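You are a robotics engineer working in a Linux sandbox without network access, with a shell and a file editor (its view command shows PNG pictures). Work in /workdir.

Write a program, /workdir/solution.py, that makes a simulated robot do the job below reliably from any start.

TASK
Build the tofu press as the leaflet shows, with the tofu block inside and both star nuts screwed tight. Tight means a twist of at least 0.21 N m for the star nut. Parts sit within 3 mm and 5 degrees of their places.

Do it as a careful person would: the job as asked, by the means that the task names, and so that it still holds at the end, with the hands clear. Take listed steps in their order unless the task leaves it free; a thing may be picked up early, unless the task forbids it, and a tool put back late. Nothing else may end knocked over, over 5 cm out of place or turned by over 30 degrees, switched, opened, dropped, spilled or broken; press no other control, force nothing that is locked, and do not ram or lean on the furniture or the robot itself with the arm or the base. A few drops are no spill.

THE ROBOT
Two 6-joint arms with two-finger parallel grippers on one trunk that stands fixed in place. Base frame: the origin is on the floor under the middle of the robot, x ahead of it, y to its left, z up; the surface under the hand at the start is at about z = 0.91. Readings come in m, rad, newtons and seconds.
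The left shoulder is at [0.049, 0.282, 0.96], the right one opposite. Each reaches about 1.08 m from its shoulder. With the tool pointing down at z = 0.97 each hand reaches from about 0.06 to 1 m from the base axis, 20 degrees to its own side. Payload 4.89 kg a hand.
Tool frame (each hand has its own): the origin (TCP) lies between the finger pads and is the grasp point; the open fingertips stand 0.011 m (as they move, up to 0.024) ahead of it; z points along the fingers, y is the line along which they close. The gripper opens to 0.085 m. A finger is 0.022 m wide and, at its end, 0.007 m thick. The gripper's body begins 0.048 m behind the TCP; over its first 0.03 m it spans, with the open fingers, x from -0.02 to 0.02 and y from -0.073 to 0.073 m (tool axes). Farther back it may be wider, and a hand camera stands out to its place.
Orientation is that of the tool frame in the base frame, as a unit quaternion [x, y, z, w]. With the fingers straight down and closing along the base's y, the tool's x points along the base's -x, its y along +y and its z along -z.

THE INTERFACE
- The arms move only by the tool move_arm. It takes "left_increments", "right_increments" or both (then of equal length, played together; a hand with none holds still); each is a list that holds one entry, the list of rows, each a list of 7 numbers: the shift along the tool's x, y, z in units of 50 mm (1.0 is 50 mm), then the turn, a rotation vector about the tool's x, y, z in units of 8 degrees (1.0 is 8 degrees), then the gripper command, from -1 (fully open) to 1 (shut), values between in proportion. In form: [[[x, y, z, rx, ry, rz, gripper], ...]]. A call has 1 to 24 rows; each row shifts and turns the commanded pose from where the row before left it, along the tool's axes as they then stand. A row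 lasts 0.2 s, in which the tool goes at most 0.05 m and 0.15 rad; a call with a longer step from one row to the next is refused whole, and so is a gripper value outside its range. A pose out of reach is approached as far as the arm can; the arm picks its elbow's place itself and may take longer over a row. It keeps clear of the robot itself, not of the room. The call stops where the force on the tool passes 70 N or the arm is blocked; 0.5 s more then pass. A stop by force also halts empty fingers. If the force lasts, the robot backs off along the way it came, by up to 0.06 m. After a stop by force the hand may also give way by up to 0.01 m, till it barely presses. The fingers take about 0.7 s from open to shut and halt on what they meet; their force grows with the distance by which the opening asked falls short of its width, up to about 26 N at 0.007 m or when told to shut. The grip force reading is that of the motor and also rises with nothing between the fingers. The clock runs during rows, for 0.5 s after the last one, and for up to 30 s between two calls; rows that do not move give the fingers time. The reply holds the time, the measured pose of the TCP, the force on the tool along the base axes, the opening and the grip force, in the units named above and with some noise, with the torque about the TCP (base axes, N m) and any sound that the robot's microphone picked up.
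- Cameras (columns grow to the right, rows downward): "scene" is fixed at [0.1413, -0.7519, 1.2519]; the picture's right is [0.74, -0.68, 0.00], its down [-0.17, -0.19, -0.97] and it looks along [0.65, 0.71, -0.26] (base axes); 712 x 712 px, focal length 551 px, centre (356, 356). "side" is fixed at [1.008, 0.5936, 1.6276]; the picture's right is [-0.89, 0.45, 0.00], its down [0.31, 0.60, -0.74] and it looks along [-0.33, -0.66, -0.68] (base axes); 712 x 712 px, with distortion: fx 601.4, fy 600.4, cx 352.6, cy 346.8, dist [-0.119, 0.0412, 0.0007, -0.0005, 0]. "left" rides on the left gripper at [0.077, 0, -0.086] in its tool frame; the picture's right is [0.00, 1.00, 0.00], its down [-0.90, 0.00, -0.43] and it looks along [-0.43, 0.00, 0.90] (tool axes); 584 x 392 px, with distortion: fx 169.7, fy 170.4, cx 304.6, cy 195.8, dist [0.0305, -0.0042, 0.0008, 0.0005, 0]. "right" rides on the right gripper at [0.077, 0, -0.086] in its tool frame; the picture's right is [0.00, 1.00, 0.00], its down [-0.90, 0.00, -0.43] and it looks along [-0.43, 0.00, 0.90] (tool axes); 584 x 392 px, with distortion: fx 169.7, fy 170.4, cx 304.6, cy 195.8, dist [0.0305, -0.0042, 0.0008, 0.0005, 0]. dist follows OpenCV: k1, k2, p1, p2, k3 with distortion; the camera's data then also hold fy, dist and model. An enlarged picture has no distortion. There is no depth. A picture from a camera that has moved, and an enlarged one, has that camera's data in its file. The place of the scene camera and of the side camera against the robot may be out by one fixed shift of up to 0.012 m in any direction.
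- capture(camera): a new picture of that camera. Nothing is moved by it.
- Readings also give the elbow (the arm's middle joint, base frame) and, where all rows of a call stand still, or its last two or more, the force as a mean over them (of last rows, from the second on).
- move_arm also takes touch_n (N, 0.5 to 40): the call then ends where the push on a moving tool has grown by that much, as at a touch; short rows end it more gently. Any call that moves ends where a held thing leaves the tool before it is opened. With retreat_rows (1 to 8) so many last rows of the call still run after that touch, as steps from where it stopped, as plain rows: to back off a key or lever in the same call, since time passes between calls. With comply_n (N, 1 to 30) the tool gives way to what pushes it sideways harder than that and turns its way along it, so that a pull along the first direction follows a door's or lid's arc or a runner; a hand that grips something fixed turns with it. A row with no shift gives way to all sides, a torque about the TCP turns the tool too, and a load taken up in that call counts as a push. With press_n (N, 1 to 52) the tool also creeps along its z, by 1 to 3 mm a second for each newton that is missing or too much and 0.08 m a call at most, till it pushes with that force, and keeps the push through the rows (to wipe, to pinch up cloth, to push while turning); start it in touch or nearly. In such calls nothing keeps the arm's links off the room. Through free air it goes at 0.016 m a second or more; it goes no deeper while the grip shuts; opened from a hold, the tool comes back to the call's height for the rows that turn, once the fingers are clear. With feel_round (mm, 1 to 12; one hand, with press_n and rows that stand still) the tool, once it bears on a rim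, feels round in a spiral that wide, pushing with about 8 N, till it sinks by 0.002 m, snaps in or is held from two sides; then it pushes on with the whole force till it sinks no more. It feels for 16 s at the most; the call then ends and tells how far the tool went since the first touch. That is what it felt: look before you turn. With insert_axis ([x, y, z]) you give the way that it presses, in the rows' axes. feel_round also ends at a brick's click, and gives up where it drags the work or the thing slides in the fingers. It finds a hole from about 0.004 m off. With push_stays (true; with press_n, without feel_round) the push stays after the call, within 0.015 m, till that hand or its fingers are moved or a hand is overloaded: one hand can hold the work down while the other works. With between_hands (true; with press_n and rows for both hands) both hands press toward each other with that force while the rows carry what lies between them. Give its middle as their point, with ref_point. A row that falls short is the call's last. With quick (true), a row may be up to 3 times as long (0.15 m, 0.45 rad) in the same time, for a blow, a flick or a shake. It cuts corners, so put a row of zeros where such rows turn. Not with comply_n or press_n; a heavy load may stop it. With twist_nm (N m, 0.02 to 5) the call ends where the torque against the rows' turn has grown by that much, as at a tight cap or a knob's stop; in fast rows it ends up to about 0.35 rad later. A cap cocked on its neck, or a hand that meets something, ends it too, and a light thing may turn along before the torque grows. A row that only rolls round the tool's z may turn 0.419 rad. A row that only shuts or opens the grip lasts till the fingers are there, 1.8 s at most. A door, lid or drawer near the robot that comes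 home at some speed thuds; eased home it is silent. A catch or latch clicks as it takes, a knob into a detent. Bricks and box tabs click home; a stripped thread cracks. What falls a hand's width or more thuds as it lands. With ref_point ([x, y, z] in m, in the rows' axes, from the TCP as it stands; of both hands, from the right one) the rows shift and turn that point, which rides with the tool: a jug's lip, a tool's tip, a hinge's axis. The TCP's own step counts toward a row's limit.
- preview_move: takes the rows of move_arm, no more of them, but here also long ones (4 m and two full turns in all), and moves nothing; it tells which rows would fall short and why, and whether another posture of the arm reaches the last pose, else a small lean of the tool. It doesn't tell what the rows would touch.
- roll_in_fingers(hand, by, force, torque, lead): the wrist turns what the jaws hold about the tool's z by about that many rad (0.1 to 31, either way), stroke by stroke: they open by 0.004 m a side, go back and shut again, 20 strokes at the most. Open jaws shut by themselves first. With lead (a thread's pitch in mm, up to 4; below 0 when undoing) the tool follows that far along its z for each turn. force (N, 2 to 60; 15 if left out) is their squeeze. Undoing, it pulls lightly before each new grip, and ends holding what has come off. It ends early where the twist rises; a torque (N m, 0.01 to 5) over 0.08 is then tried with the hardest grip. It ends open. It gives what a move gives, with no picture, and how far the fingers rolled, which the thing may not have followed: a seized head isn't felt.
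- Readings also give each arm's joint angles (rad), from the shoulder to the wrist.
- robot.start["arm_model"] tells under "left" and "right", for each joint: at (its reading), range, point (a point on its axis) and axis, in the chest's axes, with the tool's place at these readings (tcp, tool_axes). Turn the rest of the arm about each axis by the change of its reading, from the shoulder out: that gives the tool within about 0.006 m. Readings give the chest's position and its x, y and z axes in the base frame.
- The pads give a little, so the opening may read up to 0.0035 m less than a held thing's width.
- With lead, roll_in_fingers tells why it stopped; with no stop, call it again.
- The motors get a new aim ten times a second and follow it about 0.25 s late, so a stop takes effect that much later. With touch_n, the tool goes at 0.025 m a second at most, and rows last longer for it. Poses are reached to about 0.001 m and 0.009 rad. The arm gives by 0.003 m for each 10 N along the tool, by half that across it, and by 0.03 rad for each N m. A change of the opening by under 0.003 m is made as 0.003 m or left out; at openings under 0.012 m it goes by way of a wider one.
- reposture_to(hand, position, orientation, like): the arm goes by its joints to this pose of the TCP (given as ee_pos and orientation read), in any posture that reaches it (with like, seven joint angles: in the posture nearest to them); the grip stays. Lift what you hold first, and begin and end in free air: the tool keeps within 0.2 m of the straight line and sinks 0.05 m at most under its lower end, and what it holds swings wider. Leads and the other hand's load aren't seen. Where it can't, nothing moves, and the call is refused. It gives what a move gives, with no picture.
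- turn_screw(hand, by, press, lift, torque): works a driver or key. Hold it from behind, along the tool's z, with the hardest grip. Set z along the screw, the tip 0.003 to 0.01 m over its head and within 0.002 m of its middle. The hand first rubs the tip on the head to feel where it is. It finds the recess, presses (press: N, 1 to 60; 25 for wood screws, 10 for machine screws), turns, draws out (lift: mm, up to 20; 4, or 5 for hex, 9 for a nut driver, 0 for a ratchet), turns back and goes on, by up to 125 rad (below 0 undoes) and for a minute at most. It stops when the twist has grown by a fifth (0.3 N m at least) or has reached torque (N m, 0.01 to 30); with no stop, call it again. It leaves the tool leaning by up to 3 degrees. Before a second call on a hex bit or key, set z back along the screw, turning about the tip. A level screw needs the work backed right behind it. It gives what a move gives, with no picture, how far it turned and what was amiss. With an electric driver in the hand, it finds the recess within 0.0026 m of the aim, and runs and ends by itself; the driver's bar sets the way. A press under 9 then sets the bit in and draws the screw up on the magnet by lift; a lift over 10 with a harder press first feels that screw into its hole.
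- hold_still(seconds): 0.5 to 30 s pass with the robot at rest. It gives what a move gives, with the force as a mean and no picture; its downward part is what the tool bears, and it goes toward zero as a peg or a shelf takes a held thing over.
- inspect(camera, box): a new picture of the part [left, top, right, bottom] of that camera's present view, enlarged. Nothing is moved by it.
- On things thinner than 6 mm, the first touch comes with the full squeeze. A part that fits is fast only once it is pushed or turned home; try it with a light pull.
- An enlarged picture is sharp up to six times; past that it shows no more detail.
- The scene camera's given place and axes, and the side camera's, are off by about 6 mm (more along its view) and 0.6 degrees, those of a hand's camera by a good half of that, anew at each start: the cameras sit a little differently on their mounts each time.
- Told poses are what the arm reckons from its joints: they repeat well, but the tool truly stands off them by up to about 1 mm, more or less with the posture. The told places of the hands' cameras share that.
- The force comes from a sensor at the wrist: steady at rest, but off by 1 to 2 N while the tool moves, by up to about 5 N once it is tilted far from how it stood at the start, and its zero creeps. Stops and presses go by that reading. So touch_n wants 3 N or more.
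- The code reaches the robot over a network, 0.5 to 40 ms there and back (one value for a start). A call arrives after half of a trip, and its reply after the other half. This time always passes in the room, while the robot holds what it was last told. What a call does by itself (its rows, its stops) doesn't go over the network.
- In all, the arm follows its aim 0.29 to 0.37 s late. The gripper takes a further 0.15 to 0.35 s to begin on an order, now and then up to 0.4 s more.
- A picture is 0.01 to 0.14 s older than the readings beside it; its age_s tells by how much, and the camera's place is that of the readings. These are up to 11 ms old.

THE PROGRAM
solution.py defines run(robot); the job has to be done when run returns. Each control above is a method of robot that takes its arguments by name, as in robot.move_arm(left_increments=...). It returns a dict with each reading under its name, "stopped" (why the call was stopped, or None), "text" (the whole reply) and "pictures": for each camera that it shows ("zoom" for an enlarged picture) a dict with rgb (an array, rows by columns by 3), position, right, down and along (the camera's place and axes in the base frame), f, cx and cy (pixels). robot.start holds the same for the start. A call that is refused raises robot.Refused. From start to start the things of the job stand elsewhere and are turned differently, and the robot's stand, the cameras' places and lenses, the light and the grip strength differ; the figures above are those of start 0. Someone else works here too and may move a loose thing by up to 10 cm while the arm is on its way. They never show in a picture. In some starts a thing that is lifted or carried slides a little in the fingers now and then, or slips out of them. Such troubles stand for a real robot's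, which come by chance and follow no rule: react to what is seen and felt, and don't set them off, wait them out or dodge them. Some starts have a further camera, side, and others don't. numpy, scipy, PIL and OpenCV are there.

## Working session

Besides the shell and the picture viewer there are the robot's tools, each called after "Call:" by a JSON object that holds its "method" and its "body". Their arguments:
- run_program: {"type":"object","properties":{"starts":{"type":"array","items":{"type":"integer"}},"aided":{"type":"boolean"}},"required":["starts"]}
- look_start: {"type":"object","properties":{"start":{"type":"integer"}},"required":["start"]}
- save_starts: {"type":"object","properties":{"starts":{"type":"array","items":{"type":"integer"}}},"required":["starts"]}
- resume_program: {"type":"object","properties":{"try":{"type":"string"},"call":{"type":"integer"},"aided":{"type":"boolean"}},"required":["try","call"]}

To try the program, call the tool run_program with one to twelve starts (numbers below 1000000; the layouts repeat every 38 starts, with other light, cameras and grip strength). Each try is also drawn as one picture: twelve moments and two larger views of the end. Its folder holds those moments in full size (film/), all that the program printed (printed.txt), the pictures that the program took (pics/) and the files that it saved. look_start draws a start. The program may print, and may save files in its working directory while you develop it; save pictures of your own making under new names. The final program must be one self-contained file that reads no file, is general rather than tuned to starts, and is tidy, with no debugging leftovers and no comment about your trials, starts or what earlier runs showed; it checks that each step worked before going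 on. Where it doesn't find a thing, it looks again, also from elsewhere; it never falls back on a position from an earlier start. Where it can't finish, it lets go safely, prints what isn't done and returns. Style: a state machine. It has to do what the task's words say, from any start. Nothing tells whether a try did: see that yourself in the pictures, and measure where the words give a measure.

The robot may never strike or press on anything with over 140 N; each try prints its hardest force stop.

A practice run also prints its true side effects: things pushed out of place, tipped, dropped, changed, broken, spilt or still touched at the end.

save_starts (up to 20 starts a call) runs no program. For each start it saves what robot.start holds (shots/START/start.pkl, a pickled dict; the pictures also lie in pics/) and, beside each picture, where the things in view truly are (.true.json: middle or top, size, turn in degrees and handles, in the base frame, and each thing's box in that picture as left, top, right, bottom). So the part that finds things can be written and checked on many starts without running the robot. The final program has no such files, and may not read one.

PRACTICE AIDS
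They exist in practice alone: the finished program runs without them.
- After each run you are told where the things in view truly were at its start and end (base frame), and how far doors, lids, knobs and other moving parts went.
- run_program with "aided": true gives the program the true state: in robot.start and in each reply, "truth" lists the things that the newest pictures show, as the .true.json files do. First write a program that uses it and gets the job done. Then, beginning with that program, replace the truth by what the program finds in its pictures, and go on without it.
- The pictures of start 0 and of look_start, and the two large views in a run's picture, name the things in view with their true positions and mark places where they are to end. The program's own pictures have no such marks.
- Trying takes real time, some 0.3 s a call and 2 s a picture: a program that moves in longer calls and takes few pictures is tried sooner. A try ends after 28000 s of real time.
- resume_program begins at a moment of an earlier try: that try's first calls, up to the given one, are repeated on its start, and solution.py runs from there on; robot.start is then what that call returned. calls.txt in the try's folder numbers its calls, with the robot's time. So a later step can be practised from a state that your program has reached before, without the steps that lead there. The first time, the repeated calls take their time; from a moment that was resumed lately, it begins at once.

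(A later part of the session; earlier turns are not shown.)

View /workdir/viz/m2.png

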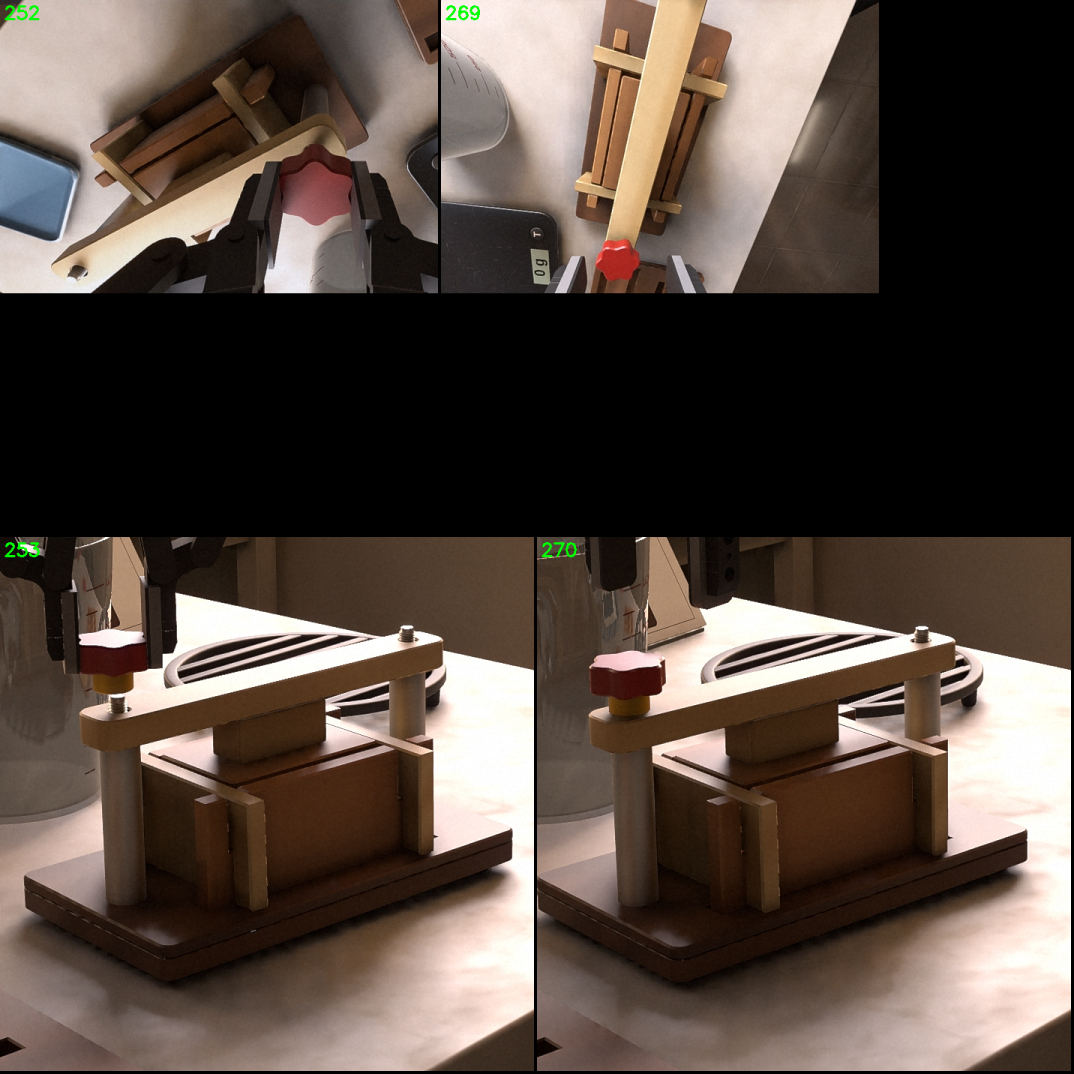

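Call:
{"method": "run_program", "body": {"starts": [154,155,156,157,158,159,160,161,162,163,164,165]}}

```text
start 154: the program ran to its end; ended at 740 s after 286 calls; force stops 0; side effects: none; picture: runs/064_start154/film.png
truly, at the start (base frame, m): press base middle [0.72, 0.055, 0.967], turned -138.0 degrees; long mould board middle [0.863, 0.237, 0.943], turned -148.0 degrees; short mould board middle [0.817, 0.312, 0.94], turned -148.0 degrees; long mould board middle [0.886, 0.2, 0.943], turned -148.0 degrees; short mould board middle [0.84, 0.275, 0.94], turned -148.0 degrees; drain grid middle [0.485, -0.206, 0.914], turned -126.0 degrees; tofu block middle [0.516, -0.049, 0.931], turned -132.0 degrees; pressing lid middle [0.607, -0.126, 0.926], turned -56.0 degrees; press bar middle [0.657, 0.151, 0.917], turned -132.0 degrees; star nut middle [0.428, -0.152, 0.921], turned 153.0 degrees; star nut middle [0.517, -0.266, 0.921], turned 136.0 degrees; tofu dish middle [0.516, -0.049, 0.915], turned -132.0 degrees; board rack middle [0.852, 0.256, 0.916], turned -148.0 degrees
truly, at the end (base frame, m): press base middle [0.721, 0.056, 0.967], turned -138.0 degrees; long mould board middle [0.698, 0.082, 0.952], turned -138.0 degrees; short mould board middle [0.683, 0.023, 0.955], turned 132.0 degrees; long mould board middle [0.743, 0.031, 0.952], turned -138.0 degrees; short mould board middle [0.758, 0.09, 0.955], turned 132.0 degrees; drain grid middle [0.721, 0.057, 0.934], turned -139.0 degrees; tofu block middle [0.72, 0.056, 0.955], turned -139.0 degrees; pressing lid middle [0.721, 0.056, 0.988], turned 42.0 degrees; press bar middle [0.72, 0.056, 1.011], turned -138.0 degrees; star nut middle [0.656, -0.001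, 1.029], turned -120.0 degrees; star nut middle [0.785, 0.113, 1.029], turned -119.0 degrees
truly, parts that move: kitchen scale tare button slides from 0 (shut) to 2 (open) mm: -0 at the start, -0 to -0 on the way, -0 at the end
fetch: the fingers missed the drain grid
The press is built.

start 155: the program ran to its end; ended at 754 s after 292 calls; force stops 0; side effects: none; picture: runs/064_start155/film.png
truly, at the start (base frame, m): press base middle [0.757, -0.072, 0.967], turned -139.0 degrees; long mould board middle [0.921, 0.121, 0.943], turned -134.0 degrees; short mould board middle [0.857, 0.182, 0.94], turned -134.0 degrees; long mould board middle [0.953, 0.091, 0.943], turned -134.0 degrees; short mould board middle [0.889, 0.151, 0.94], turned -134.0 degrees; drain grid middle [0.593, -0.305, 0.914], turned -148.0 degrees; tofu block middle [0.534, -0.131, 0.931], turned -135.0 degrees; pressing lid middle [0.662, -0.209, 0.926], turned 126.0 degrees; press bar middle [0.669, 0.016, 0.917], turned -135.0 degrees; star nut middle [0.454, -0.263, 0.921], turned 106.0 degrees; star nut middle [0.507, -0.236, 0.921], turned 134.0 degrees; tofu dish middle [0.534, -0.131, 0.915], turned -135.0 degrees
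truly, at the end (base frame, m): press base middle [0.738, -0.083, 0.967], turned -140.0 degrees; long mould board middle [0.716, -0.056, 0.952], turned -140.0 degrees; short mould board middle [0.699, -0.114, 0.955], turned 130.0 degrees; long mould board middle [0.76, -0.108, 0.952], turned -140.0 degrees; short mould board middle [0.776, -0.049, 0.955], turned 130.0 degrees; drain grid middle [0.738, -0.082, 0.934], turned -140.0 degrees; tofu block middle [0.739, -0.082, 0.955], turned -140.0 degrees; pressing lid middle [0.739, -0.081, 0.988], turned -139.0 degrees; press bar middle [0.737, -0.083, 1.011], turned -140.0 degrees; star nut middle [0.672, -0.138, 1.029], turned 180.0 degrees; star nut middle [0.804, -0.027, 1.029], turned 178.0 degrees
truly, parts that move: kitchen scale tare button slides from 0 (shut) to 2 (open) mm: -0 at the start, -0 to -0 on the way, -0 at the end
The press is built.

start 156: the program ran to its end; ended at 846 s after 320 calls; force stops 0; side effects: none; picture: runs/064_start156/film.png
truly, at the start (base frame, m): press base middle [0.789, 0.041, 0.967], turned -145.0 degrees; long mould board middle [0.932, 0.242, 0.943], turned -136.0 degrees; short mould board middle [0.872, 0.306, 0.94], turned -136.0 degrees; long mould board middle [0.963, 0.21, 0.943], turned -136.0 degrees; short mould board middle [0.902, 0.274, 0.94], turned -136.0 degrees; drain grid middle [0.528, -0.159, 0.914], turned -61.0 degrees; tofu block middle [0.589, -0.035, 0.931], turned -129.0 degrees; pressing lid middle [0.686, -0.141, 0.926], turned -129.0 degrees; press bar middle [0.687, 0.125, 0.917], turned -142.0 degrees; star nut middle [0.427, -0.131, 0.921], turned 68.0 degrees; star nut middle [0.479, -0.065,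 0.921], turned -147.0 degrees; tofu dish middle [0.589, -0.035, 0.915], turned -129.0 degrees; trivet middle [0.742, -0.29, 0.919], turned -135.0 degrees; measuring jug middle [0.905, -0.127, 0.982], turned -105.0 degrees
truly, at the end (base frame, m): press base middle [0.767, 0.051, 0.967], turned -146.0 degrees; long mould board middle [0.748, 0.079, 0.952], turned -146.0 degrees; short mould board middle [0.725, 0.023, 0.955], turned 123.0 degrees; long mould board middle [0.786, 0.023, 0.952], turned -146.0 degrees; short mould board middle [0.809, 0.079, 0.955], turned 123.0 degrees; drain grid middle [0.767, 0.051, 0.934], turned 33.0 degrees; tofu block middle [0.768, 0.049, 0.955], turned -147.0 degrees; pressing lid middle [0.768, 0.051, 0.988], turned -146.0 degrees; press bar middle [0.767, 0.051, 1.011], turned -146.0 degrees; star nut middle [0.696, 0.003, 1.029], turned 114.0 degrees; star nut middle [0.839, 0.099, 1.029], turned -70.0 degrees
truly, parts that move: kitchen scale tare button slides from 0 (shut) to 2 (open) mm: -0 at the start, -0 to -0 on the way, -0 at the end
fetch: the tofu gave way in the fingers
fetch: the tofu gave way in the fingers
The press is built.

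start 157: the program ran to its end; ended at 835 s after 305 calls; force stops 0; side effects: none; picture: runs/064_start157/film.png
truly, at the start (base frame, m): press base middle [0.746, 0.095, 0.967], turned -147.0 degrees; long mould board middle [0.926, 0.257, 0.943], turned -145.0 degrees; short mould board middle [0.876, 0.329, 0.94], turned -145.0 degrees; long mould board middle [0.951, 0.221, 0.943], turned -145.0 degrees; short mould board middle [0.901, 0.293, 0.94], turned -145.0 degrees; drain grid middle [0.558, -0.187, 0.914], turned -142.0 degrees; tofu block middle [0.525, 0.011, 0.931], turned -129.0 degrees; pressing lid middle [0.628, -0.097, 0.926], turned -53.0 degrees; press bar middle [0.676, 0.177, 0.917], turned -135.0 degrees; star nut middle [0.463, -0.062, 0.921], turned -151.0 degrees; star nut middle [0.431, -0.127, 0.921], turned -173.0 degrees; tofu dish middle [0.525, 0.011, 0.915], turned -129.0 degrees
truly, at the end (base frame, m): press base middle [0.745, 0.095, 0.967], turned -147.0 degrees; long mould board middle [0.726, 0.124, 0.952], turned -147.0 degrees; short mould board middle [0.702, 0.068, 0.955], turned 123.0 degrees; long mould board middle [0.763, 0.067, 0.952], turned -147.0 degrees; short mould board middle [0.787, 0.123, 0.955], turned 123.0 degrees; drain grid middle [0.745, 0.095, 0.934], turned -147.0 degrees; tofu block middle [0.746, 0.095, 0.955], turned -147.0 degrees; pressing lid middle [0.745, 0.094, 0.988], turned 33.0 degrees; press bar middle [0.745, 0.095, 1.011], turned -147.0 degrees; star nut middle [0.817, 0.142, 1.029], turned -70.0 degrees; star nut middle [0.673, 0.048, 1.029], turned -129.0 degrees
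truly, parts that move: kitchen scale tare button slides from 0 (shut) to 2 (open) mm: -0 at the start, -0 to -0 on the way, -0 at the end
fetch: the tofu gave way in the fingers
fetch: the bar is not where it was
The press is built.

start 158: the program ran to its end; ended at 733 s after 276 calls; force stops 0; side effects: none; picture: runs/064_start158/film.png
truly, at the start (base frame, m): press base middle [0.723, 0.045, 0.967], turned -134.0 degrees; long mould board middle [0.864, 0.247, 0.943], turned -150.0 degrees; short mould board middle [0.821, 0.324, 0.94], turned -150.0 degrees; long mould board middle [0.886, 0.209, 0.943], turned -150.0 degrees; short mould board middle [0.843, 0.286, 0.94], turned -150.0 degrees; drain grid middle [0.521, -0.171, 0.914], turned 148.0 degrees; tofu block middle [0.495, -0.008, 0.931], turned -128.0 degrees; pressing lid middle [0.619, -0.11, 0.926], turned -4.0 degrees; press bar middle [0.641, 0.163, 0.917], turned -143.0 degrees; star nut middle [0.422, -0.078, 0.921], turned -49.0 degrees; star nut middle [0.353, -0.138, 0.921], turned -23.0 degrees; tofu dish middle [0.495, -0.008, 0.915], turned -128.0 degrees
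truly, at the end (base frame, m): press base middle [0.723, 0.046, 0.967], turned -134.0 degrees; long mould board middle [0.698, 0.07, 0.952], turned -134.0 degrees; short mould board middle [0.687, 0.011, 0.955], turned 136.0 degrees; long mould board middle [0.747, 0.023, 0.952], turned -134.0 degrees; short mould board middle [0.757, 0.083, 0.955], turned 136.0 degrees; drain grid middle [0.723, 0.047, 0.934], turned -134.0 degrees; tofu block middle [0.722, 0.046, 0.955], turned -135.0 degrees; pressing lid middle [0.721, 0.047, 0.988], turned 46.0 degrees; press bar middle [0.722, 0.047, 1.011], turned -134.0 degrees; star nut middle [0.783, 0.108, 1.029], turned 4.0 degrees; star nut middle [0.663, -0.015, 1.029], turned 64.0 degrees
truly, parts that move: kitchen scale tare button slides from 0 (shut) to 2 (open) mm: -0 at the start, -0 to -0 on the way, -0 at the end
The press is built.

start 159: the program ran to its end; ended at 949 s after 318 calls; force stops 0; side effects: none; picture: runs/064_start159/film.png
truly, at the start (base frame, m): press base middle [0.707, 0.06, 0.967], turned -136.0 degrees; long mould board middle [0.894, 0.249, 0.943], turned -118.0 degrees; short mould board middle [0.817, 0.29, 0.94], turned -118.0 degrees; long mould board middle [0.933, 0.229, 0.943], turned -118.0 degrees; short mould board middle [0.856, 0.27, 0.94], turned -118.0 degrees; drain grid middle [0.48, -0.19, 0.914], turned -116.0 degrees; tofu block middle [0.52, -0.028, 0.931], turned -130.0 degrees; pressing lid middle [0.593, -0.108, 0.926], turned -48.0 degrees; press bar middle [0.657, 0.16, 0.917], turned -140.0 degrees; star nut middle [0.346, -0.134, 0.921], turned 74.0 degrees; star nut middle [0.43, -0.091, 0.921], turned -12.0 degrees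; tofu dish middle [0.52, -0.028, 0.915], turned -130.0 degrees; trivet middle [0.672, -0.29, 0.919], turned -135.0 degrees; measuring jug middle [0.834, -0.127, 0.982], turned -105.0 degrees
truly, at the end (base frame, m): press base middle [0.707, 0.059, 0.967], turned -136.0 degrees; long mould board middle [0.683, 0.084, 0.952], turned -136.0 degrees; short mould board middle [0.67, 0.025, 0.955], turned 134.0 degrees; long mould board middle [0.73, 0.035, 0.952], turned -136.0 degrees; short mould board middle [0.743, 0.095, 0.955], turned 134.0 degrees; drain grid middle [0.707, 0.06, 0.934], turned -136.0 degrees; tofu block middle [0.708, 0.06, 0.955], turned -136.0 degrees; pressing lid middle [0.707, 0.06, 0.988], turned 44.0 degrees; press bar middle [0.707, 0.06, 1.011], turned -136.0 degrees; star nut middle [0.645, 0.0, 1.029], turned 119.0 degrees; star nut middle [0.769, 0.119, 1.029], turned 63.0 degrees
truly, parts that move: kitchen scale tare button slides from 0 (shut) to 2 (open) mm: -0 at the start, -0 to -0 on the way, -0 at the end; dial turns from 0 (shut) to 355 (open) degrees: 0 at the start, 0 to 0 on the way, 0 at the end
fetch: the drain grid is not where it was
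fetch: the lid is not where it was
finish: the arm fell short

start 160: the program ran to its end; ended at 861 s after 272 calls; force stops 0; side effects: tp tofu broken; picture: runs/064_start160/film.png
truly, at the start (base frame, m): press base middle [0.797, 0.037, 0.967], turned -134.0 degrees; long mould board middle [0.965, 0.248, 0.943], turned -129.0 degrees; short mould board middle [0.897, 0.303, 0.94], turned -129.0 degrees; long mould board middle [0.999, 0.22, 0.943], turned -129.0 degrees; short mould board middle [0.931, 0.276, 0.94], turned -129.0 degrees; drain grid middle [0.574, -0.238, 0.914], turned -170.0 degrees; tofu block middle [0.592, -0.051, 0.931], turned -147.0 degrees; pressing lid middle [0.669, -0.143, 0.926], turned -64.0 degrees; press bar middle [0.714, 0.152, 0.917], turned -142.0 degrees; star nut middle [0.485, -0.156, 0.921], turned 39.0 degrees; star nut middle [0.475, -0.087, 0.921], turned 31.0 degrees; tofu dish middle [0.592, -0.051, 0.915], turned -147.0 degrees
truly, at the end (base frame, m): press base middle [0.797, 0.037, 0.967], turned -134.0 degrees; long mould board middle [0.772, 0.061, 0.952], turned -134.0 degrees; short mould board middle [0.761, 0.001, 0.955], turned 136.0 degrees; long mould board middle [0.821, 0.014, 0.952], turned -134.0 degrees; short mould board middle [0.831, 0.074, 0.955], turned 136.0 degrees; drain grid middle [0.797, 0.037, 0.934], turned -134.0 degrees; tofu block middle [0.591, -0.051, 0.931], turned -147.0 degrees; pressing lid middle [0.669, -0.143, 0.926], turned -64.0 degrees; press bar middle [0.714, 0.152, 0.917], turned -142.0 degrees; star nut middle [0.485, -0.156, 0.921], turned 39.0 degrees; star nut middle [0.475, -0.087, 0.921], turned 31.0 degrees
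truly, parts that move: kitchen scale tare button slides from 0 (shut) to 2 (open) mm: -0 at the start, -0 to -0 on the way, -0 at the end
fetch: the drain grid is not where it was
fetch: the tofu gave way in the fingers
fetch: the tofu is not where it was
fetch: the tofu is not where it was
fetch: the tofu is not where it was
fetch: the tofu is not where it was
fetch: the tofu is not where it was
fetch: the tofu is not where it was
fetch: the tofu is not where it was
fetch: the tofu is not where it was
fetch: the tofu is not where it was
Not done: tofu, lid, bar, star nut, star nut

start 161: the program ran to its end; ended at 767 s after 286 calls; force stops 0; side effects: none; picture: runs/064_start161/film.png
truly, at the start (base frame, m): press base middle [0.625, 0.039, 0.967], turned -134.0 degrees; long mould board middle [0.752, 0.227, 0.943], turned -131.0 degrees; short mould board middle [0.686, 0.285, 0.94], turned -131.0 degrees; long mould board middle [0.785, 0.198, 0.943], turned -131.0 degrees; short mould board middle [0.719, 0.256, 0.94], turned -131.0 degrees; drain grid middle [0.431, -0.22, 0.914], turned 67.0 degrees; tofu block middle [0.428, -0.034, 0.931], turned -133.0 degrees; pressing lid middle [0.519, -0.132, 0.926], turned 55.0 degrees; press bar middle [0.539, 0.11, 0.917], turned -143.0 degrees; star nut middle [0.316, -0.111, 0.921], turned -125.0 degrees; star nut middle [0.37, -0.137, 0.921], turned -41.0 degrees; tofu dish middle [0.428, -0.034, 0.915], turned -133.0 degrees; trivet middle [0.601, -0.29, 0.919], turned -135.0 degrees; measuring jug middle [0.764, -0.127, 0.982], turned -105.0 degrees
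truly, at the end (base frame, m): press base middle [0.625, 0.04, 0.967], turned -134.0 degrees; long mould board middle [0.6, 0.064, 0.952], turned -134.0 degrees; short mould board middle [0.589, 0.004, 0.955], turned 136.0 degrees; long mould board middle [0.649, 0.017, 0.952], turned -134.0 degrees; short mould board middle [0.659, 0.077, 0.955], turned 136.0 degrees; drain grid middle [0.625, 0.04, 0.934], turned 47.0 degrees; tofu block middle [0.624, 0.039, 0.955], turned -134.0 degrees; pressing lid middle [0.624, 0.04, 0.988], turned 46.0 degrees; press bar middle [0.625, 0.04, 1.011], turned -134.0 degrees; star nut middle [0.565, -0.022, 1.029], turned -57.0 degrees; star nut middle [0.684, 0.102, 1.029], turned 65.0 degrees
truly, parts that move: kitchen scale tare button slides from 0 (shut) to 2 (open) mm: -0 at the start, -0 to -0 on the way, -0 at the end
fetch: the drain grid is not where it was
The press is built.

start 162: the program ran to its end; ended at 985 s after 364 calls; force stops 0; side effects: tp tofu broken; picture: runs/064_start162/film.png
truly, at the start (base frame, m): press base middle [0.737, 0.009, 0.967], turned -133.0 degrees; long mould board middle [0.911, 0.189, 0.943], turned -156.0 degrees; short mould board middle [0.876, 0.269, 0.94], turned -156.0 degrees; long mould board middle [0.929, 0.148, 0.943], turned -156.0 degrees; short mould board middle [0.893, 0.229, 0.94], turned -156.0 degrees; drain grid middle [0.553, -0.254, 0.914], turned 95.0 degrees; tofu block middle [0.543, -0.074, 0.931], turned -137.0 degrees; pressing lid middle [0.605, -0.139, 0.926], turned -141.0 degrees; press bar middle [0.65, 0.085, 0.917], turned -125.0 degrees; star nut middle [0.409, -0.161, 0.921], turned 0.0 degrees; star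 nut middle [0.464, -0.191, 0.921], turned 146.0 degrees; tofu dish middle [0.543, -0.074, 0.915], turned -137.0 degrees; trivet middle [0.707, -0.325, 0.919], turned -135.0 degrees; measuring jug middle [0.87, -0.163, 0.982], turned -105.0 degrees
truly, at the end (base frame, m): press base middle [0.736, 0.009, 0.967], turned -134.0 degrees; long mould board middle [0.712, 0.033, 0.952], turned -134.0 degrees; short mould board middle [0.701, -0.026, 0.955], turned 136.0 degrees; long mould board middle [0.76, -0.014, 0.952], turned -134.0 degrees; short mould board middle [0.771, 0.046, 0.955], turned 136.0 degrees; drain grid middle [0.736, 0.009, 0.934], turned 46.0 degrees; tofu block middle [0.736, 0.009, 0.955], turned -134.0 degrees; pressing lid middle [0.736, 0.01, 0.988], turned -134.0 degrees; press bar middle [0.736, 0.01, 1.011], turned -134.0 degrees; star nut middle [0.676, -0.052, 1.029], turned 65.0 degrees; star nut middle [0.796, 0.071, 1.029], turned -117.0 degrees
truly, parts that move: kitchen scale tare button slides from 0 (shut) to 2 (open) mm: -0 at the start, -0 to -0 on the way, -0 at the end
fetch: stopped in row 3 (left hand): the held thing left the tool; the commanded pose is now the measured one
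carry: the tofu is not seen in the fingers
fetch: the tofu is not where it was
tighten: the nut does not get tight
The press is built.

start 163: the program ran to its end; ended at 905 s after 318 calls; force stops 0; side effects: none; picture: runs/064_start163/film.png
truly, at the start (base frame, m): press base middle [0.665, 0.074, 0.967], turned -142.0 degrees; long mould board middle [0.816, 0.27, 0.943], turned -114.0 degrees; short mould board middle [0.736, 0.305, 0.94], turned -114.0 degrees; long mould board middle [0.857, 0.252, 0.943], turned -114.0 degrees; short mould board middle [0.776, 0.288, 0.94], turned -114.0 degrees; drain grid middle [0.456, -0.182, 0.914], turned -26.0 degrees; tofu block middle [0.448, 0.015, 0.931], turned -131.0 degrees; pressing lid middle [0.517, -0.077, 0.926], turned 42.0 degrees; press bar middle [0.588, 0.176, 0.917], turned -127.0 degrees; star nut middle [0.368, -0.046, 0.921], turned -134.0 degrees; star nut middle [0.347, -0.101, 0.921], turned 154.0 degrees; tofu dish middle [0.448, 0.015, 0.915], turned -131.0 degrees; trivet middle [0.636, -0.254, 0.919], turned -135.0 degrees; measuring jug middle [0.799, -0.092, 0.982], turned -105.0 degrees; board rack middle [0.796, 0.279, 0.916], turned -114.0 degrees
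truly, at the end (base frame, m): press base middle [0.665, 0.074, 0.967], turned -141.0 degrees; long mould board middle [0.644, 0.101, 0.952], turned -141.0 degrees; short mould board middle [0.625, 0.043, 0.955], turned 128.0 degrees; long mould board middle [0.686, 0.048, 0.952], turned -141.0 degrees; short mould board middle [0.704, 0.106, 0.955], turned 128.0 degrees; drain grid middle [0.665, 0.075, 0.934], turned -142.0 degrees; tofu block middle [0.664, 0.075, 0.955], turned -142.0 degrees; pressing lid middle [0.665, 0.076, 0.988], turned 38.0 degrees; press bar middle [0.665, 0.075, 1.011], turned -141.0 degrees; star nut middle [0.732, 0.128, 1.029], turned -63.0 degrees; star nut middle [0.598, 0.021, 1.029], turned -124.0 degrees
truly, parts that move: kitchen scale tare button slides from 0 (shut) to 2 (open) mm: -0 at the start, -0 to -0 on the way, -0 at the end
carry: stopped in row 21 (left hand): the held thing left the tool; the commanded pose is now the measured one
fetch: the fingers missed the drain grid
carry: stopped in row 6 (left hand): the held thing left the tool; the commanded pose is now the measured one
The press is built.

start 164: the program ran to its end; ended at 788 s after 291 calls; force stops 0; side effects: none; picture: runs/064_start164/film.png
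truly, at the start (base frame, m): press base middle [0.716, 0.088, 0.967], turned 44.0 degrees; long mould board middle [0.867, 0.288, 0.943], turned -138.0 degrees; short mould board middle [0.809, 0.354, 0.94], turned -138.0 degrees; long mould board middle [0.897, 0.256, 0.943], turned -138.0 degrees; short mould board middle [0.838, 0.321, 0.94], turned -138.0 degrees; drain grid middle [0.514, -0.151, 0.914], turned 64.0 degrees; tofu block middle [0.491, 0.059, 0.931], turned -141.0 degrees; pressing lid middle [0.608, -0.06, 0.926], turned -55.0 degrees; press bar middle [0.66, 0.212, 0.917], turned -148.0 degrees; star nut middle [0.423, -0.023, 0.921], turned -43.0 degrees; star nut middle [0.446, -0.099, 0.921], turned -80.0 degrees; tofu dish middle [0.491, 0.059, 0.915], turned -141.0 degrees; trivet middle [0.672, -0.219, 0.919], turned -135.0 degrees; measuring jug middle [0.834, -0.057, 0.982], turned -105.0 degrees
truly, at the end (base frame, m): press base middle [0.715, 0.089, 0.967], turned 44.0 degrees; long mould board middle [0.691, 0.114, 0.952], turned -136.0 degrees; short mould board middle [0.678, 0.054, 0.955], turned 134.0 degrees; long mould board middle [0.738, 0.064, 0.952], turned -136.0 degrees; short mould board middle [0.751, 0.124, 0.955], turned 133.0 degrees; drain grid middle [0.714, 0.089, 0.934], turned 44.0 degrees; tofu block middle [0.715, 0.09, 0.955], turned -136.0 degrees; pressing lid middle [0.715, 0.089, 0.988], turned 44.0 degrees; press bar middle [0.715, 0.089, 1.011], turned -136.0 degrees; star nut middle [0.653, 0.029, 1.029], turned 60.0 degrees; star nut middle [0.777, 0.149, 1.029], turned 1.0 degrees
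truly, parts that move: kitchen scale tare button slides from 0 (shut) to 2 (open) mm: -0 at the start, -0 to -0 on the way, -0 at the end
fetch: the star nut is not where it was
The press is built.

start 165: the program ran to its end; ended at 904 s after 318 calls; force stops 0; side effects: none; picture: runs/064_start165/film.png
truly, at the start (base frame, m): press base middle [0.713, 0.085, 0.967], turned -136.0 degrees; long mould board middle [0.913, 0.264, 0.943], turned -148.0 degrees; short mould board middle [0.867, 0.339, 0.94], turned -148.0 degrees; long mould board middle [0.936, 0.227, 0.943], turned -148.0 degrees; short mould board middle [0.89, 0.302, 0.94], turned -148.0 degrees; drain grid middle [0.549, -0.112, 0.914], turned -43.0 degrees; tofu block middle [0.534, 0.011, 0.931], turned -135.0 degrees; pressing lid middle [0.629, -0.071, 0.926], turned -135.0 degrees; press bar middle [0.664, 0.19, 0.917], turned -136.0 degrees; star nut middle [0.508, -0.177, 0.921], turned -87.0 degrees; star nut middle [0.428, -0.116, 0.921], turned 131.0 degrees; tofu dish middle [0.534, 0.011, 0.915], turned -135.0 degrees
truly, at the end (base frame, m): press base middle [0.713, 0.086, 0.967], turned -136.0 degrees; long mould board middle [0.689, 0.111, 0.952], turned -136.0 degrees; short mould board middle [0.676, 0.051, 0.955], turned -46.0 degrees; long mould board middle [0.736, 0.062, 0.952], turned -136.0 degrees; short mould board middle [0.749, 0.121, 0.955], turned 134.0 degrees; drain grid middle [0.713, 0.086, 0.934], turned 44.0 degrees; tofu block middle [0.712, 0.087, 0.955], turned -137.0 degrees; pressing lid middle [0.712, 0.086, 0.988], turned -136.0 degrees; press bar middle [0.712, 0.086, 1.011], turned -136.0 degrees; star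 nut middle [0.775, 0.145, 1.029], turned 4.0 degrees; star nut middle [0.651, 0.026, 1.029], turned -177.0 degrees
truly, parts that move: kitchen scale tare button slides from 0 (shut) to 2 (open) mm: -0 at the start, -0 to -0 on the way, -0 at the end; dial turns from 0 (shut) to 355 (open) degrees: 0 at the start, 0 to 0 on the way, 0 at the end
carry: stopped in row 12 (left hand): the held thing left the tool; the commanded pose is now the measured one
carry: stopped in row 13 (left hand): the held thing left the tool; the commanded pose is now the measured one
The press is built.
```

```bash
cd /workdir && ls dev && cat dev/stub.py && cat dev/hooks.py | head -90; grep -n "^class Arm" -A215 solution.py | sed -n 1,235p | cut -d- -f2- 
```

```text
__pycache__
al.py
ba.py
ba1.pkl
ba2.pkl
build.py
common.py
cstat.py
ed1.py
fstat.py
hb.py
head.txt
hooks.py
ld.py
lg.sh
lib0.py
lib1.py
m1.py
m2.py
m3.py
m4.py
m5.py
mc.py
mcd.py
mont.py
nom.py
plot.py
pt.py
pt2.py
q.py
reach.py
reach2.py
rect.py
rk.py
rk2.py
rk3.py
rp.py
show.py
stats_.py
stub.py
sub.py
sumlog.py
sv.py
t.py
t1.py
t122.py
t124.py
t124b.py
t126.py
t2.py
t3.py
t4.py
t5.py
t6.py
tape.py
tc.py
tf.py
tr.py
tr2.py
ts.py
ts2.py
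tw.py
u122.py
vt.py
x1.py
x1a.py
x1b.py
x1c.py
x2.py
x2a.py
x2b.py
x2c.py
x2d.py
x2e.py
x3.py
x3a.py
x4.py
x5.py
x5a.py
x6.py
x7.py
x8.py
z1.py
z2.py
z3.py
zs.py
import sys; sys.path.insert(0,'/workdir/dev')
from hooks import run
"""Development harness: logs states, moves and fits, and keeps every view with its fits."""
import sys,os,time,pickle,traceback; sys.path[:0]=['/workdir/src','/workdir/dev']
import g_job, e_scene, c_vision, d_arm, f_plan
from g_job import *
np.set_printoptions(suppress=True,linewidth=220,precision=2)
U=np.r_[[MM]*3,[DEG]*3]
VIEWS=[]; T0=time.time(); JOB=[None]; CALLS=[0]
LOG=[None]; SIM=[0]
def P(*a):
    if LOG[0] is None: LOG[0]=open('log.txt','w')
    print(f'[{CALLS[0]}]',*a,file=LOG[0],flush=True)
def print_(*a): P('PRINT',*a); print(*a)
g_job.print=print_
class Proxy:
    def __init__(s,robot): s._r=robot; s.start=robot.start; s.Refused=robot.Refused; s.last=robot.start
    def __getattr__(s,name):
        f=getattr(s._r,name)
        def call(**k):
            CALLS[0]+=1; r=f(**k); s.last=r; SIM[0]=r.get('time_s',SIM[0])
            extra={a:b for a,b in r.items() if not a.startswith(('left_','right_','chest','text','pictures','truth','stopped','time_s','stops so','taken')) and 'joints allow' not in a and 'times;' not in a}
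            if r.get('stopped') or extra: P('   !',name,r.get('stopped'),extra,*[f"{h[0]}F {r[h+'_contact_force']} gap {r[h+'_finger_gap']}" for h in('left','right') if h+'_increments' in k or k.get('hand')==h])
            return r
        return call
def name_of(shape):
    for k in(BASE,RACK,SCALE,LONG,SHORT,GRID,TOFU,LID,BAR,NUT):
        n=len(k.shape.samples)
        if shape is k.shape or len(shape.samples)>=n and np.allclose(shape.samples[:n],k.shape.samples): return k.name
    return 'tofu'
_fit=c_vision.fit
def fit_(views,shape,T,boxes=(),reach=6*MM,sigma=FLAT,pivot=np.eye(4),axes=IN_PLANE):
    r=_fit(views,shape,T,boxes,reach,sigma,pivot,axes)
    f=sys._getframe(1)
    while f.f_code.co_name in('measure','<genexpr>','<listcomp>','refit'): f=f.f_back
    caller=f.f_code.co_name
    if caller not in('<lambda>','gone'): note(views,shape,T,boxes,r,caller,reach,sigma,pivot,axes)
    return r
def note(views,shape,T,boxes,r,caller,reach=0,sigma=None,pivot=None,axes=None):
    for view in views:
        if hasattr(view,'log'): view.log['fits'].append(dict(name=name_of(shape),caller=caller,samples=shape.samples.astype(np.float32),own=shape.boxes,T=T,boxes=list(boxes),reach=reach,sigma=sigma,pivot=pivot,axes=axes,result=r,camera=view.camera))
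    if caller!='scan' or r.support>.45:
        P(f"     v{'+'.join(str(v.log['n']) for v in views)} {caller} {name_of(shape)} r{reach/MM:.0f} sup {r.support:.2f} firm {r.firm:.2f} seen {r.seen:.2f} d",untwist(inv(T)@r.pose)/U, np.round(r.pose[:3,3],3).tolist() if caller=='scan' else '')
for m in(g_job,e_scene): m.fit=fit_
_refine=g_job.refine
def refine_(views,kind,T,boxes,*a):
    r=_refine(views,kind,T,boxes,*a); note(views,kind.shape,T,boxes,r,'refine'); return r
g_job.refine=refine_
_View=c_vision.View
class View_(_View):
    def __init__(s,picture,camera,blinds=()):
        super().__init__(picture,camera,blinds)
        pic={k:v for k,v in picture.items() if k!='rgb'}; pic['png']=cv2.imencode('.png',np.asarray(picture['rgb']))[1]
        s.log=dict(n=len(VIEWS),call=CALLS[0],pic=pic,camera=camera,blinds=list(blinds),fits=[]); VIEWS.append(s.log)
e_scene.View=View_
def wrap_(cls,name,before=None,after=None):
    f=getattr(cls,name)
    def g(s,*a,**k):
        n=CALLS[0]
        if before: before(s,*a,**k)
        r=f(s,*a,**k)
        if after: after(s,r,CALLS[0]-n,*a,**k)
        return r
    setattr(cls,name,g)
def truth_rel(job):
    tr=job.arm.robot.last.get('truth') or []
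    return '; '.join(f"{t['name'][:9]} {t['centre']} {t['yaw']:.0f} t{t['tilt']}" for t in tr if job.part and t['name'][:4] in(job.part.kind.name[:4],'pres'))
KINDS={k.name:k for k in vars(g_job).values() if isinstance(k,Kind)}
class Saver(pickle.Pickler):
    def persistent_id(s,o):
        if isinstance(o,Kind): return o.name
        if isinstance(o,Proxy): return 'robot'
        if isinstance(o,dict) and 'left_ee_pos' in o: return 'reading'
CAP=[2400]
def entering(s,st):
    if time.time()-T0>CAP[0]: s.visits=999
    P(f'== {st.name} step {s.step} {s.arm.side} sim {SIM[0]} real {time.time()-T0:.0f} cpu {time.process_time():.0f}')
    os.makedirs('states',exist_ok=True); Saver(open(f'states/{CALLS[0]}.pkl','wb')).dump((s.__dict__,st.name,CALLS[0]))
for st in State:
    if st is not State.DONE: wrap_(Job,'on_'+st.name.lower(),lambda s,st=st:entering(s,st))
def restore(path,robot):
    class Loader(pickle.Unpickler):
        def persistent_load(s,k): return robot if k=='robot' else robot.start if k=='reading' else KINDS[k]
    d,name,CALLS[0]=Loader(open(path,'rb')).load(); job=Job.__new__(Job); job.__dict__.update(d if isinstance(d,dict) else d.__dict__); [a.__dict__.setdefault('offset',np.zeros(3)) for a in job.arms]; return job,State[name]
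def desc(h): return f"{h.arm.side} w{h.width/MM:.0f} tip{(apply(h.tool,[0,0,fingertip(h.width)])/MM).round().astype(int).tolist()} z{h.tool[:3,2].round(2).tolist()} c{h.cost:.1f}"
def searched(s,r,n,*a):
    T,w=r; c=apply(T,s.kind.middle); tr=JOB[0].arm.robot.last.get('truth') or [dict(centre=c*0,name='?',tilt=0)]; t=min(tr,key=lambda t:norm(np.array(t['centre'])-c))
    P(f'   search {s.kind.name} worth {w:.2f} at',c.round(3).tolist(),'tilt %.0f'%(180-lean(T)/DEG),'truth',t['name'],(np.array(t['centre'])-c)/MM,t['tilt'])
    note(s.views,s.kind.shape,T,s.boxes,Fit(T,w,0,0,None),'search')
wrap_(Search,'best',None,searched)
def planned(s,r,n):
    if r is State.RESCUE: P('   rescue %.1f'%s.rescue.cost,*[desc(h) for h in s.rescue[1:3] if h])
926:class Arm:
    """Moves one arm along straight lines and keeps its latest readings."""

    def __init__(self, robot, side):
        self.robot, self.side, self.offset = robot, side, np.zeros(3)
        self.note(robot.start)
        self.kinematics = Kinematics(robot.start["arm_model"][side], np.array(robot.start["chest position"]))
        self.shoulder = self.kinematics.point[0]
        self.aim = self.pose
        self.opening = self.widest = OPENING

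    def read(self, name):
        return np.array(self.reading[f"{self.side}_{name}"])

    def note(self, reading):
        self.reading = reading
        self.pose = pose(self.read("ee_pos") + self.offset, Rotation.from_quat(self.read("orientation")).as_matrix())

    def agree(self, position):
        """Shift the readings from now on, so that they put the tool where its camera's told place does."""
        change = position - self.pose[:3, 3]
        self.offset, self.pose, self.aim = self.offset + change, shift(*change) @ self.pose, shift(*change) @ self.aim

    @property
    def gap(self):
        return float(self.read("finger_gap"))

    @property
    def boxes(self):
        return hand_shape(self.gap).boxes_at(self.pose) + self.kinematics.links(self.pose)

    def swings(self, T):
        """The poses that a held part may have come to from this one by swinging between the pads."""
        pads = self.pose @ shift(z=fingertip(self.gap) - 7 * MM)
        return [pads @ turn(y=angle * DEG) @ inv(pads) @ T for angle in range(-24, 25, 4)]

    def within_reach(self, T, slack=10 * MM):
        """The pose, drawn toward the shoulder as far as the arm needs."""
        for _ in range(3):
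            lack = max(0.0, slack - self.kinematics.slack(T))
            T = shift(*unit((self.shoulder - T[:3, 3])[:2]) * lack * 1.05) @ T
        return T

    def path(self, start, goal, speed, spin=0.68):
        """Poses one row apart on the way to the goal; the wrist rolls the way that its joint allows."""
        kinematics = self.kinematics
        line = goal[:3, 3] - start[:3, 3]
        axis = np.cross(start[:3, 2], goal[:3, 2])
        lean = unit(axis) * math.atan2(norm(axis), start[:3, 2] @ goal[:3, 2])

        def leaning(s):
            return pose(start[:3, 3] + s * line, turn(*s * lean)[:3, :3] @ start[:3, :3])

        rolls = np.unwrap([kinematics.roll(leaning(s)) for s in np.linspace(0, 1, 5)])
        roll = heading(inv(leaning(1.0)) @ goal)
        roll += 2 * math.pi * round((kinematics.roll(goal) - rolls[-1] - roll) / (2 * math.pi))
        count = math.ceil(max(norm(line) / speed, math.hypot(norm(lean), roll) / spin) / ROW_TIME - 1e-6)
        pace = np.r_[0.4, np.ones(count), 0.4] if count > 1 else np.ones(1)
        poses = [leaning(s) @ turn(z=s * roll) for s in np.cumsum(pace) / pace.sum()]
        least = min(kinematics.slack(start), kinematics.slack(goal), 10 * MM)
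        return [self.within_reach(T, least) for T in poses[:-1]] + [goal]

    def play(self, poses, **options):
        """Send the poses as rows. Tells why the arm stopped early, if it did."""
        grip = 1 - 2 * self.opening / OPENING
        for k in range(0, len(poses), MAX_ROWS):
            rows, aim = [], self.aim
            for T in poses[k:k + MAX_ROWS]:
                step, aim = untwist(inv(aim) @ T), T
                rows.append([*(step[:3] / ROW_SHIFT).tolist(), *(step[3:] / ROW_TURN).tolist(), grip])
            self.note(self.robot.move_arm(**{f"{self.side}_increments": [rows]}, **options))
            error = untwist(inv(aim) @ self.pose)
            astray = norm(error[:3]) > 10 * MM or norm(error[3:]) > 4 * DEG
            stopped = self.reading["stopped"] or ("the arm fell short" if astray else None)
            slack = 0.0 if stopped or "press_n" in options else np.clip(0.7 * error, -DEADBAND, DEADBAND)
            self.aim = aim @ twist(error - slack)
            if stopped:
                return stopped
        return None

    def move(self, *goals, speed=FAST, spin=0.68):
        """Go through the goals in turn; anything that stops the arm is a trouble."""
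        legs = zip((self.aim,) + goals, goals)
        stopped = self.play([T for start, goal in legs for T in self.path(start, goal, speed, spin)])
        if stopped:
            raise Trouble(stopped)

    def feel(self, goal, speed, force=TOUCH):
        """Go toward the goal till something is touched. Tells whether the arm was stopped."""
        return bool(self.play(self.path(self.aim, goal, speed, 0.15), touch_n=force))

    def lift(self, height, speed=FAST):
        if height > 0:
            self.move(self.within_reach(shift(z=height) @ self.aim, 3 * MM), speed=speed)

    def back(self, distance):
        self.move(self.within_reach(self.aim @ shift(z=-distance), 3 * MM), speed=2 * SLOW)

    def travel(self, goal, level, speed=FAST):
        """Go up to the level, across, and down to the goal."""
        over = [self.within_reach(shift(z=max(0.0, level - T[2, 3])) @ T) for T in (self.aim, goal)]
        step = untwist(inv(self.aim) @ goal)
        near = norm((goal - self.aim)[:2, 3]) < 20 * MM and norm(step[3:]) < 15 * DEG
        self.move(*([] if near else over), goal, speed=speed)

    def settle(self, goal, points, tolerance):
        """Bring points that ride with the tool to where the goal puts them, as seen from above.

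        The arm rounds off steps under a millimetre, so each try steps aside and comes back in one longer step.
        """
        wanted = apply(goal, points)
        for attempt in range(8):
            miss = np.linalg.norm((wanted - apply(self.pose, points))[:, :2], axis=1).max()
            if miss < tolerance * (1 + attempt / 8):
                return
            way = 0.3 + 1.7 * attempt
            aside = shift(5 * MM * math.cos(way), 5 * MM * math.sin(way), 3 * MM) @ turn(z=2 * DEG)
            stopped = self.play([about(wanted.mean(0), aside) @ goal, goal])
            if stopped:
                raise Trouble(stopped)

    def grip(self, opening):
        self.opening = float(np.clip(opening, 0.0, OPENING))
        self.play([self.aim])

    def release(self, by):
        """Open the fingers by so much, or as far as they have room."""
        self.grip(min(self.gap + by, self.widest))

    def call(self, control, **arguments):
        """Run one of the robot's own routines with this hand. Tells why it stopped early, if it did."""
        self.note(getattr(self.robot, control)(hand=self.side, **arguments))
        self.aim, self.opening = self.pose, self.gap
        return self.reading["stopped"]


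# ---------------------------------------------------------------------------
# What is known of the things on the counter
# ---------------------------------------------------------------------------

class Part:
    """A thing that rests on the counter or rides on a carrier: the base, the rack or an arm.

    Its home is where it was first seen. One that has fallen keeps the views that tell how it lies.
    """

    def __init__(self, kind, T, carrier=None):
        self.kind = kind
        self.put(T, carrier)
        self.origin = (carrier, self.local)

    def put(self, T, carrier, views=()):
        self.carrier, self.views = carrier, list(views)
        self.local = inv(carrier.pose) @ T if carrier else T

    @property
    def pose(self):
        return self.carrier.pose @ self.local if self.carrier else self.local

    @property
    def home(self):
        carrier, local = self.origin
        return carrier.pose @ local if carrier else local

    @property
    def at_home(self):
        return self.kind.sits(self.pose, self.home)

    @property
    def points(self):
        return apply(self.pose, self.kind.shape.point)


def on_counter(T):
    return shift(*T[:2, 3], COUNTER) @ turn(z=heading(T))


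def racked_boards():
    """The boards that a full rack holds, with their poses in it."""
    return [(kind, shift(0, y * MM, RACK_FLOOR * MM)) for kind in (LONG, SHORT) for y in RACK_SLOTS[kind.name]]


def loaded(kind, riders):
    shape = Shape().join(kind.shape, np.eye(4))
    for rider, local in riders:
        shape.join(rider.shape, local)
    return shape


class Scene:
    """All parts that have been found, and the ways to find them in a view."""

    def __init__(self):
        self.parts = []

    def first(self, kind):
        return next((part for part in self.parts if part.kind is kind), None)

    def missing(self, kinds):
        return [kind for kind in kinds if sum(part.kind is kind for part in self.parts) < max(1, len(kind.seats))]

    def riders(self, carrier, kind=None):
        return [part for part in self.parts if part.carrier is carrier and kind in (None, part.kind)]

    def loose(self, kind):
        return [part for part in self.parts
                if part.kind is kind and (part.carrier is None or part.carrier is self.first(RACK))]

    def load(self, part):
        return [(rider.kind, rider.local) for rider in self.riders(part)]

    def shape(self, part):
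        return loaded(part.kind, self.load(part))

    def others(self, part):
        return [other for other in self.parts if part is None or part not in (other, other.carrier)]
```

```bash
cd /workdir && awk '$1>=140 && $1<=200 {printf "%s:%s:%s ", $1,$2,substr($4,1,4)}' runs/064_start160/calls.txt; echo; echo; awk '$1>=130 {printf "%s:%s:%s ", $1,$2,substr($4,1,4)}' runs/064_start162/calls.txt
```

```text
140:289.7:move 141:289.7:insp 142:298.0:move 143:298.0:insp 144:307.4:move 145:307.4:insp 146:335.2:move 147:340.7:move 148:343.1:move 149:343.1:insp 150:344.1:move 151:345.9:move 152:348.1:move 153:349.9:move 154:350.8:move 155:355.9:move 156:356.0:insp 157:356.0:insp 158:360.2:move 159:361.9:move 160:361.9:insp 161:362.0:insp 162:364.6:move 163:364.7:insp 164:364.8:insp 165:366.5:move 166:368.2:move 167:368.3:insp 168:368.3:insp 169:373.0:move 170:373.1:insp 171:374.1:move 172:376.5:move 173:376.5:insp 174:378.3:move 175:380.1:move 176:381.2:move 177:383.4:move 178:388.9:move 179:390.4:move 180:390.5:insp 181:398.6:move 182:398.6:insp 183:408.4:move 184:408.5:insp 185:437.7:move 186:439.0:move 187:439.0:insp 188:440.2:move 189:442.4:move 190:447.9:move 191:449.1:move 192:449.1:insp 193:458.8:move 194:458.8:insp 195:468.9:move 196:469.0:insp 197:495.2:move 198:495.2:insp 199:496.5:move 200:498.6:move 

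130:245.3:move 131:246.9:move 132:247.7:move 133:252.9:move 134:252.9:insp 135:252.9:insp 136:255.5:move 137:257.1:move 138:257.1:insp 139:257.1:insp 140:258.9:move 141:259.9:move 142:260.9:move 143:262.7:move 144:262.7:insp 145:262.7:insp 146:264.7:move 147:266.3:move 148:266.3:insp 149:266.3:insp 150:271.0:move 151:271.0:insp 152:272.0:move 153:274.2:move 154:274.3:insp 155:276.1:move 156:277.3:move 157:278.1:move 158:278.2:insp 159:282.5:move 160:285.6:move 161:285.6:insp 162:285.6:insp 163:288.9:insp 164:290.6:move 165:292.6:move 166:297.6:move 167:297.6:insp 168:307.8:move 169:307.8:insp 170:318.4:move 171:318.4:insp 172:344.4:move 173:344.5:insp 174:345.5:move 175:347.5:move 176:350.7:move 177:350.7:insp 178:358.4:move 179:358.4:insp 180:366.6:move 181:366.7:insp 182:386.5:move 183:386.6:insp 184:396.5:move 185:396.5:insp 186:406.9:move 187:406.9:insp 188:434.4:move 189:434.4:insp 190:435.5:move 191:437.7:move 192:437.7:insp 193:439.5:move 194:440.7:move 195:442.3:move 196:442.3:insp 197:443.3:move 198:447.5:move 199:447.5:insp 200:447.5:insp 201:451.4:move 202:453.0:move 203:453.0:insp 204:453.1:insp 205:454.8:move 206:458.0:move 207:458.0:insp 208:458.0:insp 209:459.8:move 210:461.4:move 211:461.5:insp 212:461.5:insp 213:466.3:move 214:466.4:insp 215:467.3:move 216:469.3:move 217:470.5:move 218:472.1:move 219:472.9:move 220:477.3:move 221:477.3:insp 222:477.3:insp 223:479.7:move 224:481.3:move 225:481.4:insp 226:481.4:insp 227:483.1:move 228:485.7:move 229:485.8:insp 230:485.8:insp 231:488.1:move 232:489.6:move 233:489.7:insp 234:489.7:insp 235:493.9:move 236:493.9:insp 237:494.8:move 238:496.6:move 239:498.0:move 240:499.6:move 241:500.4:move 242:504.0:move 243:504.0:insp 244:504.1:insp 245:506.2:move 246:507.8:move 247:507.9:insp 248:507.9:insp 249:509.6:move 250:510.6:move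 251:514.6:move 252:514.6:insp 253:514.6:insp 254:516.5:move 255:518.1:move 256:518.1:insp 257:518.2:insp 258:524.5:move 259:527.0:move 260:527.1:insp 261:527.9:move 262:529.9:move 263:531.7:move 264:533.3:move 265:534.1:move 266:539.5:move 267:540.7:move 268:540.7:insp 269:540.7:insp 270:542.3:move 271:543.9:move 272:543.9:insp 273:543.9:insp 274:545.5:move 275:547.7:move 276:627.6:roll 277:628.4:move 278:630.2:move 279:631.0:move 280:631.8:move 281:632.6:move 282:633.4:move 283:634.1:move 284:634.9:move 285:635.7:move 286:636.5:move 287:637.3:move 288:638.1:move 289:638.9:move 290:639.7:move 291:640.5:move 292:641.3:move 293:642.1:move 294:642.9:move 295:643.7:move 296:644.5:move 297:645.2:move 298:646.0:move 299:646.8:move 300:647.6:move 301:648.4:move 302:649.2:move 303:650.0:move 304:650.9:move 305:651.8:move 306:652.6:move 307:653.4:move 308:654.3:move 309:655.9:move 310:657.9:move 311:661.9:move 312:661.9:insp 313:673.7:move 314:673.7:insp 315:689.4:move 316:689.4:insp 317:718.4:move 318:718.4:insp 319:719.4:move 320:721.4:move 321:723.2:move 322:794.2:roll 323:796.2:move 324:798.0:move 325:798.8:move 326:799.6:move 327:800.4:move 328:801.2:move 329:802.0:move 330:802.8:move 331:805.0:move 332:806.8:move 333:806.8:insp 334:806.9:insp 335:815.2:move 336:816.6:move 337:816.6:insp 338:817.4:move 339:819.4:move 340:820.6:move 341:822.2:move 342:823.0:move 343:827.8:move 344:827.9:insp 345:827.9:insp 346:830.0:move 347:831.6:move 348:831.6:insp 349:831.7:insp 350:834.5:move 351:898.0:roll 352:967.7:roll 353:969.7:move 354:971.5:move 355:972.3:move 356:973.1:move 357:973.9:move 358:974.6:move 359:975.5:move 360:977.5:move 361:979.3:move 362:979.3:insp 363:979.3:insp 364:985.2:move 
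```

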